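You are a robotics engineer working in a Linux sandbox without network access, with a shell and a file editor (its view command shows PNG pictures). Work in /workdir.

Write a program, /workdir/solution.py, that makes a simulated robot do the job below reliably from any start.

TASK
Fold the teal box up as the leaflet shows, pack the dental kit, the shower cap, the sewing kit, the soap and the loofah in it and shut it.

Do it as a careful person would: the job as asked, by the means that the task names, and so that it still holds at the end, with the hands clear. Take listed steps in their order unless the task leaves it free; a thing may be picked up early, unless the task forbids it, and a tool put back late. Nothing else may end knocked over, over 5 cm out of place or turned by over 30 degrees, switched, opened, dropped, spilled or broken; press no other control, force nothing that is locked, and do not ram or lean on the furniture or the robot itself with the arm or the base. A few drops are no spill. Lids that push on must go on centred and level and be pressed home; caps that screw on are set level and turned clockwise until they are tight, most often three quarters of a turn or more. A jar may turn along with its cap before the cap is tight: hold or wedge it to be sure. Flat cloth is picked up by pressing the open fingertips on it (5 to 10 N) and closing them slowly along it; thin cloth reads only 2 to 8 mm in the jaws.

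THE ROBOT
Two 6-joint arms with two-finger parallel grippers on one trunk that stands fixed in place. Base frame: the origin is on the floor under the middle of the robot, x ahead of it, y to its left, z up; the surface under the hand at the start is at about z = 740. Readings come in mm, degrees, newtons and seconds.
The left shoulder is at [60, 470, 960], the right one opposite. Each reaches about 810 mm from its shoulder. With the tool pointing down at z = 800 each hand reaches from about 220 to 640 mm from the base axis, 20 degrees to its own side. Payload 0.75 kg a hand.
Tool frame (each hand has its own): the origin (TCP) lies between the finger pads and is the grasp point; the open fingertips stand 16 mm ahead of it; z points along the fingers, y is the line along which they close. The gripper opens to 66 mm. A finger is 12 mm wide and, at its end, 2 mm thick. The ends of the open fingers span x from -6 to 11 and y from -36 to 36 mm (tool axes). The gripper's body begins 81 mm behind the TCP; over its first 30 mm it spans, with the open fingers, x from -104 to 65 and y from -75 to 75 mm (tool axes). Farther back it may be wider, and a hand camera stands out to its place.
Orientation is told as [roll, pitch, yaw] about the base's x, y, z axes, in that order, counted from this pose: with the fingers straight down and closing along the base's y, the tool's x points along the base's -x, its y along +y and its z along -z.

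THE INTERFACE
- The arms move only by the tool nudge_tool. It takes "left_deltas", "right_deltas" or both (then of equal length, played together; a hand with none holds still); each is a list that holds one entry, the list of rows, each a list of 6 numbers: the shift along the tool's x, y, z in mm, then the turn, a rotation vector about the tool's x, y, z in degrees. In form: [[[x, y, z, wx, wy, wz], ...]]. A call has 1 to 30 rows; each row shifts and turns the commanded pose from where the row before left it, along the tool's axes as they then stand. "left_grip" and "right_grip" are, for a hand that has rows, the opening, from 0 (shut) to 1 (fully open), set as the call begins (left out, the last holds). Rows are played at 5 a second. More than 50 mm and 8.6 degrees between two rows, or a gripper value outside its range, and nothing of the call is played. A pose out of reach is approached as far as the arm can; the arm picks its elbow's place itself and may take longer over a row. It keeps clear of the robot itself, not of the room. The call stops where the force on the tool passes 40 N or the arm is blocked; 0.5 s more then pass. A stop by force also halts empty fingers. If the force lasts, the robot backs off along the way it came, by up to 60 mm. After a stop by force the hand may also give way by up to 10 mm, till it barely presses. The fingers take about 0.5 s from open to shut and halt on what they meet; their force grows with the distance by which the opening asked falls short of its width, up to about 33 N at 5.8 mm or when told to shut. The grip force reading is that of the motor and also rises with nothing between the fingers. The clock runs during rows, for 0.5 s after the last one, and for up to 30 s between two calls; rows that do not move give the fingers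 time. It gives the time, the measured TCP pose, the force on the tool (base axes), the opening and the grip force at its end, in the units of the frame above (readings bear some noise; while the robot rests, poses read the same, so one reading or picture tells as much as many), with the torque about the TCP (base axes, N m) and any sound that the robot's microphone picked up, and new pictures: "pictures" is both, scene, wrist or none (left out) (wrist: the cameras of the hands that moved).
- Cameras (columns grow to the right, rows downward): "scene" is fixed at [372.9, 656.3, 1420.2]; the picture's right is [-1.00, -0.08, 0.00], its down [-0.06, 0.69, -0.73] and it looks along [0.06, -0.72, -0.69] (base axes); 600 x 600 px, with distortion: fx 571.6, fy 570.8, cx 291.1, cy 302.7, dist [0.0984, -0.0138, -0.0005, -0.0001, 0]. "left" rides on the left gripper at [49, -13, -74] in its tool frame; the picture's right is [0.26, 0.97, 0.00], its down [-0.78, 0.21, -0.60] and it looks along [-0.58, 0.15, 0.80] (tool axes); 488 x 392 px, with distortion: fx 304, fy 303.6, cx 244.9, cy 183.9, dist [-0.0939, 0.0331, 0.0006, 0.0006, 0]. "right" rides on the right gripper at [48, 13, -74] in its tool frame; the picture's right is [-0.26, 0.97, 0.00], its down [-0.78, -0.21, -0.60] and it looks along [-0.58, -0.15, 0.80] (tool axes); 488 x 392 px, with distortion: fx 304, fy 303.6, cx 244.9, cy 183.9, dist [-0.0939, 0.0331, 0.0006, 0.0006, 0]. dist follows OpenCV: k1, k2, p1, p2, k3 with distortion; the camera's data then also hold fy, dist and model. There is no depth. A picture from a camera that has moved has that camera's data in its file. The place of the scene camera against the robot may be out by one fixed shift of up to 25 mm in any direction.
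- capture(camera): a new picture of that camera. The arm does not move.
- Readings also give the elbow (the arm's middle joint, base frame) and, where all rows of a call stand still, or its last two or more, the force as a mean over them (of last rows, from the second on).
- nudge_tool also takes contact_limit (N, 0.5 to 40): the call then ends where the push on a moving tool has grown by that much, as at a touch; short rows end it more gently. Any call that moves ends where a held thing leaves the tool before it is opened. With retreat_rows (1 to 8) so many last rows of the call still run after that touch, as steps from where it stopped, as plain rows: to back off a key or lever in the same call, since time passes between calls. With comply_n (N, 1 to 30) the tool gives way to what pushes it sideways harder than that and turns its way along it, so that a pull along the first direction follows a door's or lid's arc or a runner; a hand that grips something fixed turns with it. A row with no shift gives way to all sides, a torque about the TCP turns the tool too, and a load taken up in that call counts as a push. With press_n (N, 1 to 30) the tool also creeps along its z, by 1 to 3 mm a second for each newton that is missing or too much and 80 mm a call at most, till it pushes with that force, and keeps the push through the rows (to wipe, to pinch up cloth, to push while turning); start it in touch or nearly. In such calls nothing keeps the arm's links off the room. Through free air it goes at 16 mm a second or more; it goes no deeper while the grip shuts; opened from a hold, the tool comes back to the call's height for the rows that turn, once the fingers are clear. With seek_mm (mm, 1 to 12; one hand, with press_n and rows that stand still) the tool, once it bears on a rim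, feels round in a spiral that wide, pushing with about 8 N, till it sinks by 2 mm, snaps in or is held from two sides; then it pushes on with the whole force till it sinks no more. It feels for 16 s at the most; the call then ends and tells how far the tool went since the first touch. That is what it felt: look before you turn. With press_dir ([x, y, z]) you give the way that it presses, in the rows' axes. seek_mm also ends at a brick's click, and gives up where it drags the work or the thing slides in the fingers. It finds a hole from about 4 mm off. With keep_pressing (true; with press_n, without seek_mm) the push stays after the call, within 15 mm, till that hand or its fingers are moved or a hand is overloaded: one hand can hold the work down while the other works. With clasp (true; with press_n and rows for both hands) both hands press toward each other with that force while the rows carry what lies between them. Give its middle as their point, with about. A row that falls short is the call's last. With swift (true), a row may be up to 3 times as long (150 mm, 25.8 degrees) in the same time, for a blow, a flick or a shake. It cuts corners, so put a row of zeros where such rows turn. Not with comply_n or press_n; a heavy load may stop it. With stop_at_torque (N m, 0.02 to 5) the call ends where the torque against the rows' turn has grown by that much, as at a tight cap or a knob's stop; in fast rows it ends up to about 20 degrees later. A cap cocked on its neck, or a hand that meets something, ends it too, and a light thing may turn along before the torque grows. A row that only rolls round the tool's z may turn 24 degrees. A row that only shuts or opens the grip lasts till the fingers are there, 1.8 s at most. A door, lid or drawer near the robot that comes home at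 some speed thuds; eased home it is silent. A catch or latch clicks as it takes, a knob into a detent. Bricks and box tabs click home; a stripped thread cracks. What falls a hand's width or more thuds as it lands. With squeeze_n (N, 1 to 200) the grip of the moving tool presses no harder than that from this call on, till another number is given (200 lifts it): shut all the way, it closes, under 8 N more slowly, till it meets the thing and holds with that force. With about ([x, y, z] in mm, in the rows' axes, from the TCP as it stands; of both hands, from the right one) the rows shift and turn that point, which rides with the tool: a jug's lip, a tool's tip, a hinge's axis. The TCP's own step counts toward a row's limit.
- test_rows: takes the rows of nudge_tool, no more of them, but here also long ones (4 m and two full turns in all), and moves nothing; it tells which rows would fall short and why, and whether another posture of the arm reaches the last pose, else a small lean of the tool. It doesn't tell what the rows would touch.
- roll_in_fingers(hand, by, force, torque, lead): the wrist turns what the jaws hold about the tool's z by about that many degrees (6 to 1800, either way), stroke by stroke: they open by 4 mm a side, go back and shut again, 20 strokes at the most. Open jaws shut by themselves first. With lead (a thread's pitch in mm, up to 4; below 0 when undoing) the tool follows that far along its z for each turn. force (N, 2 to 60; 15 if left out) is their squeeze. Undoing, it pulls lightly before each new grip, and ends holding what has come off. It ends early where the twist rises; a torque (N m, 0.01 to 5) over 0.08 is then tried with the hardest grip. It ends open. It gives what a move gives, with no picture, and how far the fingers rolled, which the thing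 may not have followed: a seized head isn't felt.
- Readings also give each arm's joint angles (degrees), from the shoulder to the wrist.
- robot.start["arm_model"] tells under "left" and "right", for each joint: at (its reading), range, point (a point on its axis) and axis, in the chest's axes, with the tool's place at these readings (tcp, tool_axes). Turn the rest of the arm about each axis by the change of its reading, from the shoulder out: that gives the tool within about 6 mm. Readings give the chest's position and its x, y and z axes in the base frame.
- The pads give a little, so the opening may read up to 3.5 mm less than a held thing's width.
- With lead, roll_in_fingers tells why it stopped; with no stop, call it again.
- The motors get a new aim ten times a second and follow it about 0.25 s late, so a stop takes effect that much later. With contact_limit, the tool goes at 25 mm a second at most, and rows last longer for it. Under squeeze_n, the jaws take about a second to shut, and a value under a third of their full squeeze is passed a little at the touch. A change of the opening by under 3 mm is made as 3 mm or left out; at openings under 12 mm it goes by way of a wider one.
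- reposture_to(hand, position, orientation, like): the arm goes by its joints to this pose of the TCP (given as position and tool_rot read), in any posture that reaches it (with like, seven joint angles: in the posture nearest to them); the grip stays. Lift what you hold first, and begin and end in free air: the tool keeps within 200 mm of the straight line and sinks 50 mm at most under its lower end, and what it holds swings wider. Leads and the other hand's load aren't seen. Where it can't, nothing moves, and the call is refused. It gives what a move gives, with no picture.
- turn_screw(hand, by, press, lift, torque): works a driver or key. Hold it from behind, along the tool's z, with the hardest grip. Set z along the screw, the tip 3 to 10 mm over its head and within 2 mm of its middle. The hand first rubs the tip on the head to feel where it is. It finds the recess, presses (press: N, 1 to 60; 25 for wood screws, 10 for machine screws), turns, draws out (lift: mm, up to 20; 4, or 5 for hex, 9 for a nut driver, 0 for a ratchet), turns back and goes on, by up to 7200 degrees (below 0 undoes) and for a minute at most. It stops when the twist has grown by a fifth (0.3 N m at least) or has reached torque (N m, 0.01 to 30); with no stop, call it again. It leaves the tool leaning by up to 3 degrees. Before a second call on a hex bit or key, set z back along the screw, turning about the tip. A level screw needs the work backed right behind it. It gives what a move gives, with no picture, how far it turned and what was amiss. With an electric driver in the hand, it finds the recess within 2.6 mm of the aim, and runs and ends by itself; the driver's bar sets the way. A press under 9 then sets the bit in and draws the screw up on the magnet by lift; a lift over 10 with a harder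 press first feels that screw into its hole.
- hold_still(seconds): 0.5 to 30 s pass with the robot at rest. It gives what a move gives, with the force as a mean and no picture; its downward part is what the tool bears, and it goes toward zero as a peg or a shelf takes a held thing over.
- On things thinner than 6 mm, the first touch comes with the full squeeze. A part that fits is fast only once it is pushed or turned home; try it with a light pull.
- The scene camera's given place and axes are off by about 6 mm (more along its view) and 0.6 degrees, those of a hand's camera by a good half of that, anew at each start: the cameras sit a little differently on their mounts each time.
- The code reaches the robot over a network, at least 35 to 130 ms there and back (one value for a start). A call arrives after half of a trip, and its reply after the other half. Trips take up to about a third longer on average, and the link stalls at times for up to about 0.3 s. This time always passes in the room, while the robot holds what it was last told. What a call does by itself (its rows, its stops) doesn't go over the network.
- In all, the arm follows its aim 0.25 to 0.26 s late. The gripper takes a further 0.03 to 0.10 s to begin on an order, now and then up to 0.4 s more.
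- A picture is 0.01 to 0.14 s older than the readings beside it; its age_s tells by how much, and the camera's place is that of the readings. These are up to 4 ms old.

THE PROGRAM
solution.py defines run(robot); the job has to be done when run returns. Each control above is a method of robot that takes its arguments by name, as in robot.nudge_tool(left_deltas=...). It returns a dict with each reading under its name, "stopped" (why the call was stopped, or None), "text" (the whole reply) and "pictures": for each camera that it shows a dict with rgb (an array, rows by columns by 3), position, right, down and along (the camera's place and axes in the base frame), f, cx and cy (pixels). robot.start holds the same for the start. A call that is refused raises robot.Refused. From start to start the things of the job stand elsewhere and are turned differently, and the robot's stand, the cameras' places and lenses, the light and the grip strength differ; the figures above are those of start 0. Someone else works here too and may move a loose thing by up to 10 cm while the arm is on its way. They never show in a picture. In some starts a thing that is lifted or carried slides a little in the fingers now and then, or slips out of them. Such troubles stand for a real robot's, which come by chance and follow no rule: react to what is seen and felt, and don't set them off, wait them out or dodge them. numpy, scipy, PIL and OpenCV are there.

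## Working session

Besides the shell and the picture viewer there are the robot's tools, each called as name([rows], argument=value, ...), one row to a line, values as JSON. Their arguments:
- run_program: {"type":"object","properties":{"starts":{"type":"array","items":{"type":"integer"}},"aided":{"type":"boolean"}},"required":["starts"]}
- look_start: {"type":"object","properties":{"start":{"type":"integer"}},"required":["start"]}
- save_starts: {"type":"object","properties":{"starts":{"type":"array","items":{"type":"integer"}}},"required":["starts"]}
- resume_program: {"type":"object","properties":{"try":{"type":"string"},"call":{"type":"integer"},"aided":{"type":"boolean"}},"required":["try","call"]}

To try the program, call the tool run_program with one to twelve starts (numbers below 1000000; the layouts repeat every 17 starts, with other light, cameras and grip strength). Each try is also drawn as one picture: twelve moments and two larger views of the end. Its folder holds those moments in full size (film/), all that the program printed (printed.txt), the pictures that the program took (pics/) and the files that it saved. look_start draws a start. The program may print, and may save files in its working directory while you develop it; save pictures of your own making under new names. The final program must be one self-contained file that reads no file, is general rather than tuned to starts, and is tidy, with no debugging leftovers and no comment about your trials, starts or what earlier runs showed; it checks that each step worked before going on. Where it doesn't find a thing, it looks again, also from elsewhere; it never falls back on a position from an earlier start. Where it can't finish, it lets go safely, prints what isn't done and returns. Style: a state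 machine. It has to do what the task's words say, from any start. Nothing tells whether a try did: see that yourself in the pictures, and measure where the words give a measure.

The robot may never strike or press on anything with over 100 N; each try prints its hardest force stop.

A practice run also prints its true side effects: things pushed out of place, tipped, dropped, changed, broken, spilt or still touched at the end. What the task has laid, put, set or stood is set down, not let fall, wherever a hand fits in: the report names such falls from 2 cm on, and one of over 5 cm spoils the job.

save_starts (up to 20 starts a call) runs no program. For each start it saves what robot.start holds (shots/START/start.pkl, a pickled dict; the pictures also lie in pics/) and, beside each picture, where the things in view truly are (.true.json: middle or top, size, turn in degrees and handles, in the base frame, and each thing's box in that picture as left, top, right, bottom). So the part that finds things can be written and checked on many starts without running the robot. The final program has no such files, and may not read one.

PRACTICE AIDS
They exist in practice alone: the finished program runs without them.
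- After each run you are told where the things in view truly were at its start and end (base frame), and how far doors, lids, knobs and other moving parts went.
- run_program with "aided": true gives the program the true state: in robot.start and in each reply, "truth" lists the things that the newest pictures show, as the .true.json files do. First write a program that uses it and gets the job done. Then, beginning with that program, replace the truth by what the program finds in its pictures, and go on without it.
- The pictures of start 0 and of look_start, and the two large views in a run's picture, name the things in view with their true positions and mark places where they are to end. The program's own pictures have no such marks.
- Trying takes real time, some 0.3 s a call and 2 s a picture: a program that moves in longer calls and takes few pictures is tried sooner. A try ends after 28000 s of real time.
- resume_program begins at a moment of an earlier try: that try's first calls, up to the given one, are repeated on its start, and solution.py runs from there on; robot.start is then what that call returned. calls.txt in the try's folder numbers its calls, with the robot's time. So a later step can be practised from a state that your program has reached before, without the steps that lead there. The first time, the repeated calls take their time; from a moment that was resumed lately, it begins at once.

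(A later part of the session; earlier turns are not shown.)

```bash
cd /workdir && ls && cat cfg.json && wc -l src/* && cat build.sh && cat solution.py && cat devjob.py
```

```text
__pycache__
an1.py
an10.py
an11.py
an2.py
an3.py
an4.py
an5.py
an6.py
an7.py
an8.py
an9.py
bg.sh
brief.sh
build.sh
calls.sh
cfg.json
core.py
d1.txt
d2.txt
dev.py
dev_solution.py
devjob.py
dream.py
dream.txt
drift.py
drift2.py
dv.py
ed.py
exp1.py
f1.py
f2.py
f3.py
fake.py
flow.sh
hold.py
l2.sh
last.sh
lay.py
layouts.pkl
leaflets.pkl
lib.py
mont.py
o1
o2
odd.py
ov.py
ph.py
pics
plan.pkl
prog.py
rec.py
runs
shots
sk.py
sk2.py
sk3.py
solution.py
src
st.sh
start0
t1.py
t2.py
t3.py
t4.py
t5.py
t6.py
t7.py
t8.py
top.py
tv.py
v
vb.py
world.py
{"troubles": 2, "folds": 2, "real": 1700}
  211 src/p1_geometry.py
  159 src/p2_shapes.py
  170 src/p3_vision.py
  230 src/p4_motion.py
  205 src/p5_strokes.py
  352 src/p6_plan.py
  105 src/p7_pack.py
  495 src/p8_job.py
 1927 total
#!/bin/bash
cd /workdir; python3 - <<'PY'
import glob
open('prog.py','w').write('\n\n'.join(open(f).read() for f in sorted(glob.glob('src/p*.py'))))
PY
python3 -c "import prog"
import os, sys
os.environ['OMP_NUM_THREADS'] = os.environ['OPENBLAS_NUM_THREADS'] = '1'
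sys.path.insert(0, '/workdir')
from devjob import run
"""Development wrapper round the job: logs truth against estimates, saves and resumes."""
import sys, time, pickle, json, os, traceback
import prog, rec
from prog import *
CFG = json.load(open('/workdir/cfg.json'))
NAMES = {'front': 'front wall', 'top': 'wall top', 'inner': 'inner wall', 'back': 'back wall', 'right': 'right side', 'left': 'left side'}
def short(n): return ''.join(w[0] for w in n.split('_')) if '_' in n else n[:2] if n != 'left' and n != 'right' else n[0].upper()
def tname(n, truth):
    k = NAMES.get(n, n.replace('_', ' '))
    return k if k in truth else next((t for t in truth if t.endswith(k.split()[-1]) and t.startswith(k.split()[0]) or t == 'lid ' + k), k)
class Stop(Exception): pass
class Dev(Job):
    def __init__(s, r):
        s.r = r; s.troubles = 0
        if r.start.get('time', 1) > 0:
            d = min((pickle.load(open('/workdir/runs/%s.pkl' % f, 'rb')) for f in CFG['resume']), key=lambda d: sum(norm(np.subtract(t['centre'], d['truth'].get(n, t)['centre'])) for n, t in r.now.items() if 'centre' in t)); r.calls = d.pop('calls'); r.truth = d.pop('truth'); s.__dict__.update(d)
            s.hands.robot = r; s.state = getattr(s, CFG.get('state', 'choose')); s.tries = {}
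            s.items = {n: Item(ITEMS[n], st) for n, st in s.items.items()}
            exec(CFG.get('patch', ''))
        else: super().__init__(r)
        move = s.hands.move
        def logged(paths, loads={}, grips={}, **o):
            try: return move(paths, loads, grips, **o)
            except Blocked as b: print('      STOP', b); raise
            finally: s.show(paths)
        s.hands.move = logged
    def angles(s, now=True):
        T = s.r.now if now else s.r.truth
        return ' '.join('%s=%.0f' % (short(n), T[tname(n, T)]['now']) for n in BOX.names[1:] if abs(T.get(tname(n, T), {}).get('now', 0)) > 1.5)
    def show(s, paths):
        F = stand(s.box) if s.box is not None else np.eye(4); out = []
        if getattr(s, 'frame', None) is not None: F = F @ s.frame
        for h in paths:
            a = s.hands.arm[h]; R = s.hands.readings
            out.append('%s%s e%s F%s g%.0f' % (h[0].upper(), np.round(apply(inv(F) @ a.pose(), MID)).astype(int), np.round(a.error() @ F[:3, :3]).astype(int), np.round(np.array(R[h + '_wrist_force']) @ F[:3, :3]).astype(int), a.width))
        b = s.r.now.get('teal box'); heard = [l for l in s.hands.readings['text'].split('\n') if 'heard' in l]
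        print('     ', s.r.calls, ' '.join(' '.join(out).split()).replace('[ ', '['), b and '%d,%d,%d/%d/%d' % (*b['centre'], b['yaw'], b['tilt']), s.angles(), *heard)
    def watch_box(s, views, rivals=()):
        s.r.seen.append((s.r.calls, len(views), s.box.copy(), list(rivals))); d = super().watch_box(views, rivals); b = s.r.truth.get('teal box'); T = s.r.truth
        if b: print('   see', s.r.calls, 'box', s.box[[0, 1, 3, 4]], 'err', s.box[:2] - b['centre'][:2], '%.1f' % wrap(s.box[3] - b['yaw']), 'tilt', b['tilt'], 'moved %.0f' % d,
                    ' '.join('%s=%.0f/%.0f' % (short(n), s.box[BOX.index(n)], t) for n in BOX.names[1:] for t in [T.get(tname(n, T), {}).get('now', 0)] if max(abs(t), abs(s.box[BOX.index(n)])) > 2.5))
        return d
    def watch_item(s, name, views, radius):
        ok = super().watch_item(name, views, radius); t = s.r.truth.get(name); st = s.items[name].state
        print('   see', s.r.calls, name, ok, st[:4], t and ('err', st[:2] - t['centre'][:2], round((st[3] - t['yaw'] + 90) % 180 - 90, 1), t['centre'][2], t['tilt']))
        return ok
    def watch_board(s, views, radius):
        ok = super().watch_board(views, radius); t = s.r.truth.get('sundries board')
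        print('   see', s.r.calls, 'board', ok, s.board[:4], t and ('err', s.board[:2] - t['centre'][:2], round((s.board[3] - t['yaw'] + 90) % 180 - 90, 1)))
        return ok
    def perform(s, hand, stroke, place, press):
        s.frame = stroke.frame
        try: return super().perform(hand, stroke, place, press)
        finally: s.frame = None
    def save(s):
        d = {k: v for k, v in s.__dict__.items() if k not in ('r', 'state', 'step', 'plan', 'troubles')}
        h = s.hands; keep = h.robot, h.__dict__.pop('move'), h.views, h.readings; h.robot, h.views, h.readings = None, [], dict(h.readings, pictures={})
        d.update(calls=s.r.calls, truth=s.r.truth, items={n: i.state for n, i in s.items.items()})
        pickle.dump(d, open('job%d.pkl' % s.r.calls, 'wb')); h.robot, h.move, h.views, h.readings = keep
    def run(s):
        t0 = time.time()
        while s.state:
            n = s.state.__name__
            if n in ('choose', 'pack'): s.save()
            if n not in ('choose', 'prepare'):
                p = s.plan if n == 'fold' else None
                print('==', s.r.calls, 't%.0f' % s.hands.readings['time'], 'real%.0f' % (time.time() - t0), n, *((s.step.name, p.hand, 'margin %.0f' % p.margin) if p else ()))
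            if set(CFG.get('until', ['never'])) <= s.done or time.time() - t0 > CFG.get('real', 1e9): break
            try: s.state = s.state()
            except Failed as trouble:
                s.troubles += 1; s.state = s.recover(trouble)
            if s.troubles > CFG.get('troubles', 99) or max(v for k, v in [*s.tries.items(), ('fold', 0)] if 'fold' in k) > CFG.get('folds', 99): break
        print('== end', s.r.calls, 't%.0f' % s.hands.readings['time'], 'real%.0f' % (time.time() - t0), sorted(s.done))
def run(robot):
    r = rec.Rec(robot); out = sys.stdout; sys.stdout = open('out.txt', 'w', buffering=1)
    try: Dev(r).run()
    except Exception: traceback.print_exc(file=sys.stdout)
    finally: r.dump(); sys.stdout = out
```

```bash
cd /workdir && cat src/p1_geometry.py src/p2_shapes.py
```

```text
"""Folds the teal mailer box, packs the five sundries into it and shuts it.

Lengths are in mm, angles in degrees, forces in N. Poses are 4x4 matrices.
"""
import contextlib
import itertools
from collections import namedtuple

import cv2
import numpy as np
from scipy.ndimage import map_coordinates
from scipy.sparse import csgraph, csr_matrix
from scipy.spatial import cKDTree
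from scipy.spatial.transform import Rotation

TABLE = 740.0
HANDS = ('left', 'right')
OTHER = {'left': 'right', 'right': 'left'}


class Failed(Exception):
    """A step did not work out."""


class Hopeless(Failed):
    """Trying again would not help."""


class Blocked(Failed):
    """A move was stopped or fell short."""


# ------------------------------------------------------------------ geometry

inv = np.linalg.inv


def sind(a):
    return np.sin(np.radians(a))


def cosd(a):
    return np.cos(np.radians(a))


def atand(y, x):
    return np.degrees(np.arctan2(y, x))


def wrap(a):
    return (a + 180) % 360 - 180


def norm(v):
    return np.sqrt(np.einsum('...i,...i', v, v))


def grid(*axes):
    return np.stack(np.meshgrid(*axes, indexing='ij'), -1).reshape(-1, len(axes)).astype(float)


def rot(axis, deg):
    """A turn, or an array of them, about 'x', 'y' or 'z'."""
    i, j = {'x': (1, 2), 'y': (2, 0), 'z': (0, 1)}[axis]
    M = np.zeros(np.shape(deg) + (4, 4)) + np.eye(4)
    M[..., i, i] = M[..., j, j] = cosd(deg)
    M[..., j, i] = sind(deg)
    M[..., i, j] = -M[..., j, i]
    return M


def shift(x=0., y=0., z=0.):
    """A shift, or an array of them."""
    M = np.zeros(np.broadcast(x, y, z).shape + (4, 4)) + np.eye(4)
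    M[..., 0, 3], M[..., 1, 3], M[..., 2, 3] = x, y, z
    return M


def rigid(position, axes):
    M = shift(*position)
    M[:3, :3] = axes
    return M


def twist(v):
    """The pose made of a shift and a rotation vector."""
    return rigid(v[:3], Rotation.from_rotvec(v[3:6], degrees=True).as_matrix())


def untwist(M):
    return np.r_[M[:3, 3], Rotation.from_matrix(M[:3, :3]).as_rotvec(degrees=True)]


def apply(M, points):
    """Points taken through a pose, or through each of an array of poses."""
    return np.asarray(points, float) @ np.swapaxes(M[..., :3, :3], -1, -2) + (M[..., None, :3, 3] if M.ndim > 2 else M[:3, 3])


def line(A, B, mm=25., deg=6., least=1):
    """Poses from A (left out) to B in equal steps."""
    d = untwist(inv(A) @ B)
    n = max(least, int(np.ceil(max(norm(d[:3]) / mm, norm(d[3:]) / deg) - 1e-9)))
    return [A @ twist(d * (i + 1) / n) for i in range(n)]


def gap(balls, blocks):
    """The least distance between balls (centres, radii) and blocks (pose, half sizes)."""
    centres, radii = balls
    least = np.full(centres.shape[:-2], 99.)
    for pose, half in blocks:
        d = abs((centres - pose[:3, 3]) @ pose[:3, :3]) - half
        deepest = np.maximum(np.maximum(d[..., 0], d[..., 1]), d[..., 2])
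        least = np.minimum(least, (np.where(deepest < 0, deepest, norm(np.maximum(d, 0))) - radii).min(-1))
    return least


# ------------------------------------------------------------------ the arms

SHOULDER = {'left': np.array([60., 470, 960]), 'right': np.array([60., -470, 960])}
UPPER_ARM, FOREARM, HAND, ELBOW_SET = 305.9, 300.0, 199.7, 11.3
TIP, OPEN = 16.0, 66.0
DOWN = np.diag([-1., 1., -1., 1.])
DECK = (shift(-328, 0, 336), np.array([500., 1000, 500]))
COLUMN = (shift(z=500), np.array([80., 80, 500]))
PEDESTALS = [(shift(*at[:2], 900), np.array([110., 110, 250])) for at in SHOULDER.values()]
TABLE_TOP = (shift(z=TABLE - 500), np.array([2000., 2000, 500]))


def mirrored(balls, middle):
    return np.r_[balls, np.multiply(balls, [1, -1, 1, 1]), middle].astype(float)


# Balls (x, y, z, radius in the tool frame) over the hull that the robot keeps clear of itself.
HULL = mirrored([[0, 35, 3, 11], [15, 55, -13, 0], [24, 56, -45, 5], [-25, 55, -39, 3], [27, 69, -77, 0], [-17, 69, -74, 5],
                 [-3, 73, -91, 8], [0, 28, -90, 8], [0, 42, -35, 12], [54, 21, -84, 6]],
                [[-96, 0, -115, 21], [-60, 0, -125, 14], [-25, 0, -141, 11], [0, 0, -125, 20], [2, 0, -166, 34], [1, 0, -206, 30]])


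def hand_balls(opening):
    """Balls over the hand itself at this opening."""
    w = opening / 2
    return mirrored([[0, w + 2, 7, 7], [0, w + 4, -12, 11], [0, w + 8, -35, 17], [0, w + 12, -58, 23], [0, 60, -90, 17],
                     [0, 28, -92, 18], [46, 13, -88, 19]],
                    [[-86, 0, -120, 28], [-45, 0, -125, 22], [0, 0, -125, 38], [0, 0, -165, 36], [0, 0, -205, 42]])


def placed(balls, M):
    return apply(M, balls[:, :3]), balls[:, 3]


def solve(hand, M):
    """Joint angles, elbow and wrist for tool poses."""
    wrist = M[..., :3, 3] - HAND * M[..., :3, 2]
    w = wrist - SHOULDER[hand]
    head = np.arctan2(w[..., 1], w[..., 0])
    bend = np.arccos(np.clip((norm(w) ** 2 - UPPER_ARM ** 2 - FOREARM ** 2) / (2 * UPPER_ARM * FOREARM), -1, 1))
    up = np.arctan2(norm(w[..., :2]), w[..., 2]) - np.arctan2(FOREARM * np.sin(bend), UPPER_ARM + FOREARM * np.cos(bend))
    c, s = np.cos(head)[..., None], np.sin(head)[..., None]
    elbow = SHOULDER[hand] + UPPER_ARM * np.concatenate([np.sin(up)[..., None] * c, np.sin(up)[..., None] * s, np.cos(up)[..., None]], -1)
    out, Y = c * M[..., 0, :3] + s * M[..., 1, :3], c * M[..., 1, :3] - s * M[..., 0, :3]
    c, s = np.cos(up + bend)[..., None], np.sin(up + bend)[..., None]
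    X, Z = c * out - s * M[..., 2, :3], s * out + c * M[..., 2, :3]
    q = np.stack([head, up, bend, np.arctan2(Y[..., 2], X[..., 2]), np.arccos(np.clip(Z[..., 2], -1, 1)), np.arctan2(Z[..., 1], -Z[..., 0])], -1)
    return np.degrees(q) + [0, -ELBOW_SET, ELBOW_SET, 0, 0, 0], elbow, wrist


def ik(hand, M):
    return solve(hand, M)[0]


def links(hand, q):
    """The frames of waist, elbow, forearm, wrist and tool at these joint angles."""
    q = np.moveaxis(np.asarray(q, float), -1, 0)
    waist = shift(*SHOULDER[hand]) @ rot('z', q[0])
    elbow = waist @ rot('y', q[1] + ELBOW_SET) @ shift(z=UPPER_ARM)
    fore = elbow @ rot('y', q[2] - ELBOW_SET) @ shift(z=FOREARM) @ rot('z', q[3])
    wrist = fore @ rot('y', q[4])
    return waist, elbow, fore, wrist, wrist @ rot('z', q[5]) @ shift(z=HAND)


def fk(hand, q):
    return links(hand, q)[-1]


def arm_balls(hand, M, balls=HULL):
    """Balls over hand, forearm and upper arm."""
    _, elbow, wrist = solve(hand, M)
    t = np.arange(1, 7)[:, None] / 6
    fore = wrist[..., None, :] + t * (elbow - wrist)[..., None, :]
    upper = elbow[..., None, :] + t[:4] * (SHOULDER[hand] - elbow)[..., None, :]
    return np.concatenate([apply(M, balls[:, :3]), fore, upper], -2), np.r_[balls[:, 3], [33] * 5, 48, [38] * 4]


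def reach(hand, M):
    """The room (about mm) left to the ends of the joints and to the robot's deck."""
    q, _, wrist = solve(hand, M)
    span = norm(wrist - SHOULDER[hand])
    joints = np.minimum.reduce([596 - span, span - 170, 3 * (67.5 - q[..., 1]), 3 * (150 - abs(q[..., 3])),
                                3 * (121 - q[..., 4]), 3 * (q[..., 4] - 12), 3 * (167 - abs(q[..., 5]))])
    return np.minimum(joints + 10, gap(placed(HULL, M), [DECK, *PEDESTALS]))


def unbroken(hand, paths):
    """Whether the joints can follow these paths without a jump."""
    return (abs(np.diff(ik(hand, paths), axis=-2)) < 90).all((-1, -2))


def apart(first, second):
    """The room between two sets of balls, less what the robot keeps between its arms."""
    (A, a), (B, b) = first, second
    return (norm(A[..., :, None, :] - B[..., None, :, :]) - a[:, None] - b).min((-1, -2)) - 10
# ------------------------------------------------------------------ the things

class Shape:
    """Convex slabs on hinges. Each part: (parent, hinge point and heading, outline when all lie flat).

    A state holds x, y, z, yaw, the tilt about the first hinge, and one angle for each hinged part.
    """
    BARE_EDGES = True

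    def __init__(self, paint, thick, parts):
        self.paint, self.thick, self.names = paint, thick, list(parts)
        self.parents = [self.names.index(p) if p else None for p, _, _ in parts.values()]
        self.hinges = np.array([shift(x, y, thick / 2) @ rot('z', a) for _, (x, y, a), _ in parts.values()])
        self.unhinge = inv(self.hinges)
        self.outlines = [cv2.convexHull(np.float32(o))[:, 0].astype(float) for _, _, o in parts.values()]
        self.sides = np.zeros((len(parts), max(map(len, self.outlines)), 3))
        rim = []
        for k, outline in enumerate(self.outlines):
            for i, (a, b) in enumerate(zip(outline, np.roll(outline, -1, 0))):
                length = norm(b - a)
                out = np.array([b[1] - a[1], a[0] - b[0]]) / length
                self.sides[k, i] = *out, -out @ a
                n = int((length - 4) / min(8, np.ptp(outline, axis=0).max() / 12))
                rim += [[k, *(a + (b - a) * t), z, *out, 0] for t in (np.arange(n) + 1) / (n + 1) for z in (0, thick)]
        rim = np.array(rim)
        self.part, self.rim, self.outward = rim[:, 0].astype(int), rim[:, 1:4], rim[:, 4:]

    def index(self, name):
        """Where a state holds this value or the angle of this part."""
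        return (['x', 'y', 'z', 'yaw', 'tilt'] + self.names[1:]).index(name)

    def state(self, base=None, **values):
        s = np.r_[0, 0, TABLE, np.zeros(len(self.names) + 1)] if base is None else base.copy()
        for name, value in values.items():
            s[self.index(name)] = value
        return s

    def modes(self, **sigmas):
        """Ways in which a state may be off, each by its own amount."""
        return [self.state(0 * self.state(), **{name: sigma}) for name, sigma in sigmas.items()]

    def frames(self, state):
        """For each part, the pose that takes it from the flat pattern to its place."""
        F = self.hinges @ rot('y', -state[4:]) @ self.unhinge
        F[0] = stand(state) @ F[0]
        for k, parent in enumerate(self.parents[1:], 1):
            F[k] = F[parent] @ F[k]
        return F

    def crease(self, state, name):
        """The frame of a part's crease: on the parent's lower face, x across it and out, z up."""
        k = self.names.index(name)
        return self.frames(state)[self.parents[k]] @ self.hinges[k] @ shift(z=-self.thick / 2)

    def blocks(self, state, skip=()):
        return [(F @ shift(*(o.min(0) + o.max(0)) / 2, self.thick / 2), np.r_[np.ptp(o, axis=0), self.thick] / 2)
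                for F, o, name in zip(self.frames(state), self.outlines, self.names) if name not in skip]

    def rim_points(self, frames):
        return np.einsum('nij,nj->ni', frames[self.part, :3, :3], self.rim) + frames[self.part, :3, 3]

    def covers(self, frames, eye, rays):
        """Which of the rays from the eye meet the shape."""
        start = np.einsum('kji,kj->ki', frames[:, :3, :3], eye - frames[:, :3, 3])[:, None]
        way = rays @ frames[:, :3, :3]
        far = (self.thick / 2 - start[..., 2:]) / (way[..., 2:] + 1e-12)
        hit = start + far * way
        hit[..., 2] = 1
        return (((hit @ np.swapaxes(self.sides, 1, 2)).max(-1) <= 0) & (far[..., 0] > 0)).any(0)

    def silhouette(self, frames, eye):
        """The rim points at which the eye sees the paint end: their numbers, and the way out across the line of sight."""
        R, points = frames[self.part, :3, :3], self.rim_points(frames)
        side, face = np.einsum('nij,nj->ni', R, self.outward), R[..., 2] * np.sign(self.rim[:, 2:] - 1e-3)
        sight = points - eye
        n = np.flatnonzero((((sight * side).sum(1) > 0) | self.BARE_EDGES) != ((sight * face).sum(1) > 0))
        out = np.cross(np.cross(side[n], face[n]), sight[n])
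        out *= (np.sign((out * (side if self.BARE_EDGES else side + face)[n]).sum(1)) / (norm(out) + 1e-9))[:, None]
        free = ~self.covers(frames, eye, sight[n] + 4 * out)
        return n[free], out[free]


def stand(state):
    """The frame of a thing's footprint."""
    return shift(*state[:3]) @ rot('z', state[3])


def unplaced(state):
    """A state in the frame of its own footprint."""
    return np.r_[np.zeros(4), state[4:]]


def span(x, y0, y1, x1=None):
    """An outline from y0 to y1 that reaches x to both sides (x1 at the far end)."""
    return [(-x, y0), (x, y0), (x1 or x, y1), (-(x1 or x), y1)]


class Cuboid(Shape):
    BARE_EDGES = False

    def __init__(self, paint, length, width, height):
        super().__init__(paint, height, {'body': (None, (0, 0, 0), span(length / 2, -width / 2, width / 2))})
        self.size = np.array([length, width, height], float)


def blank():
    """The box's pattern: x to the right, y toward the lid, the origin under the middle of the base."""
    parts = {'base': (None, (0, 86.5, -90), span(101.5, -86.5, 86.5)),
             'front': ('base', (0, -86.5, -90), span(101.5, -86.5, -137.6)),
             'top': ('front', (0, -137.6, -90), span(98.5, -137.6, -144.4)),
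             'inner': ('top', (0, -144.4, -90), span(98.5, -144.4, -194.3, 96.5)),
             'back': ('base', (0, 86.5, 90), span(101.5, 86.5, 137.6)),
             'lid': ('back', (0, 137.6, 90), span(97.5, 137.6, 300.7)),
             'flap': ('lid', (0, 300.7, 90), span(92, 300.7, 344, 80))}
    for name, s in (('right', 1), ('left', -1)):
        parts[name] = ('base', (101.5 * s, 0, 90 - 90 * s), [(x * s, y) for x in (101.5, 153) for y in (-83, 83)])
        for end, e in (('front', -1), ('back', 1)):
            outline = ((104.5, 83), (151, 83), (151, 122), (141, 143), (104.5, 143))
            parts[f'{name}_{end}_ear'] = (name, (101.5 * s, 83 * e, 90 * e), [(x * s, y * e) for x, y in outline])
        outline = ((97, 143), (105, 144), (118, 156), (131, 173), (140.3, 190), (140.3, 277), (97, 294.5))
        parts[f'{name}_wing'] = ('lid', (97 * s, 233, 90 - 90 * s), [(x * s, y) for x, y in outline])
    return Shape(Paint(183, 22, .22), 3., parts)


def bends(state):
    """The ways in which the creases of the box in this state may be off."""
    bent = {name: 8 for name in BOX.names[1:] if abs(state[BOX.index(name)]) > 5}
    linked = []
    if 20 < state[BOX.index('top')] + state[BOX.index('inner')] < 140:
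        linked.append(BOX.modes(top=15, inner=-15))
    if state[4]:
        linked.append(BOX.modes(tilt=bent.pop('back', 8), back=8))
    elif 'back' in bent:
        bent.setdefault('lid', 3)
    return BOX.modes(**bent) + list(map(sum, linked))


# A hue, how far it may be off, and the least saturation.
Paint = namedtuple('Paint', 'hue slack saturation')

BOX = blank()
BOARD = Cuboid(None, 180, 240, 8)
ITEMS = {'dental kit': Cuboid(Paint(219, 16, .3), 150, 28, 20),
         'shower cap': Cuboid(Paint(346, 22, .2), 50, 46, 20),
         'sewing kit': Cuboid(Paint(270, 25, .2), 56, 40, 17),
         'soap': Cuboid(Paint(103, 30, .22), 54, 40, 19),
         'loofah': Cuboid(Paint(30, 14, .55), 56, 38, 22)}

# The leaflet's face, with points on it that lie in its teal drawings and between them.
LEAFLET_FACE = shift(y=-96.5) @ rot('x', 60)
LEAFLET_PAINT = Paint(165, 42, .1)
LEAFLET_INK = [(x + d, y) for x, y in ((-101, 48), (101, 30), (101, 62), (-152, 142), (-54, 130), (52, 126), (152, 143),
                                       (-152, 218), (-52, 227), (52, 226), (152, 228)) for d in (-14, 14)]
LEAFLET_PAPER = [(x, y) for x in (-180, -25, 40, 170) for y in (25, 70)] + [(x, y) for x in (-100, 0, 100) for y in (115, 190, 280)]


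def leaflet_blocks(pose, slack):
    return [(pose @ LEAFLET_FACE @ shift(y=150), np.array([210., 150, 0]) + slack),
            (pose @ shift(y=55, z=130), np.array([210., 42, 130]) + slack)]
```

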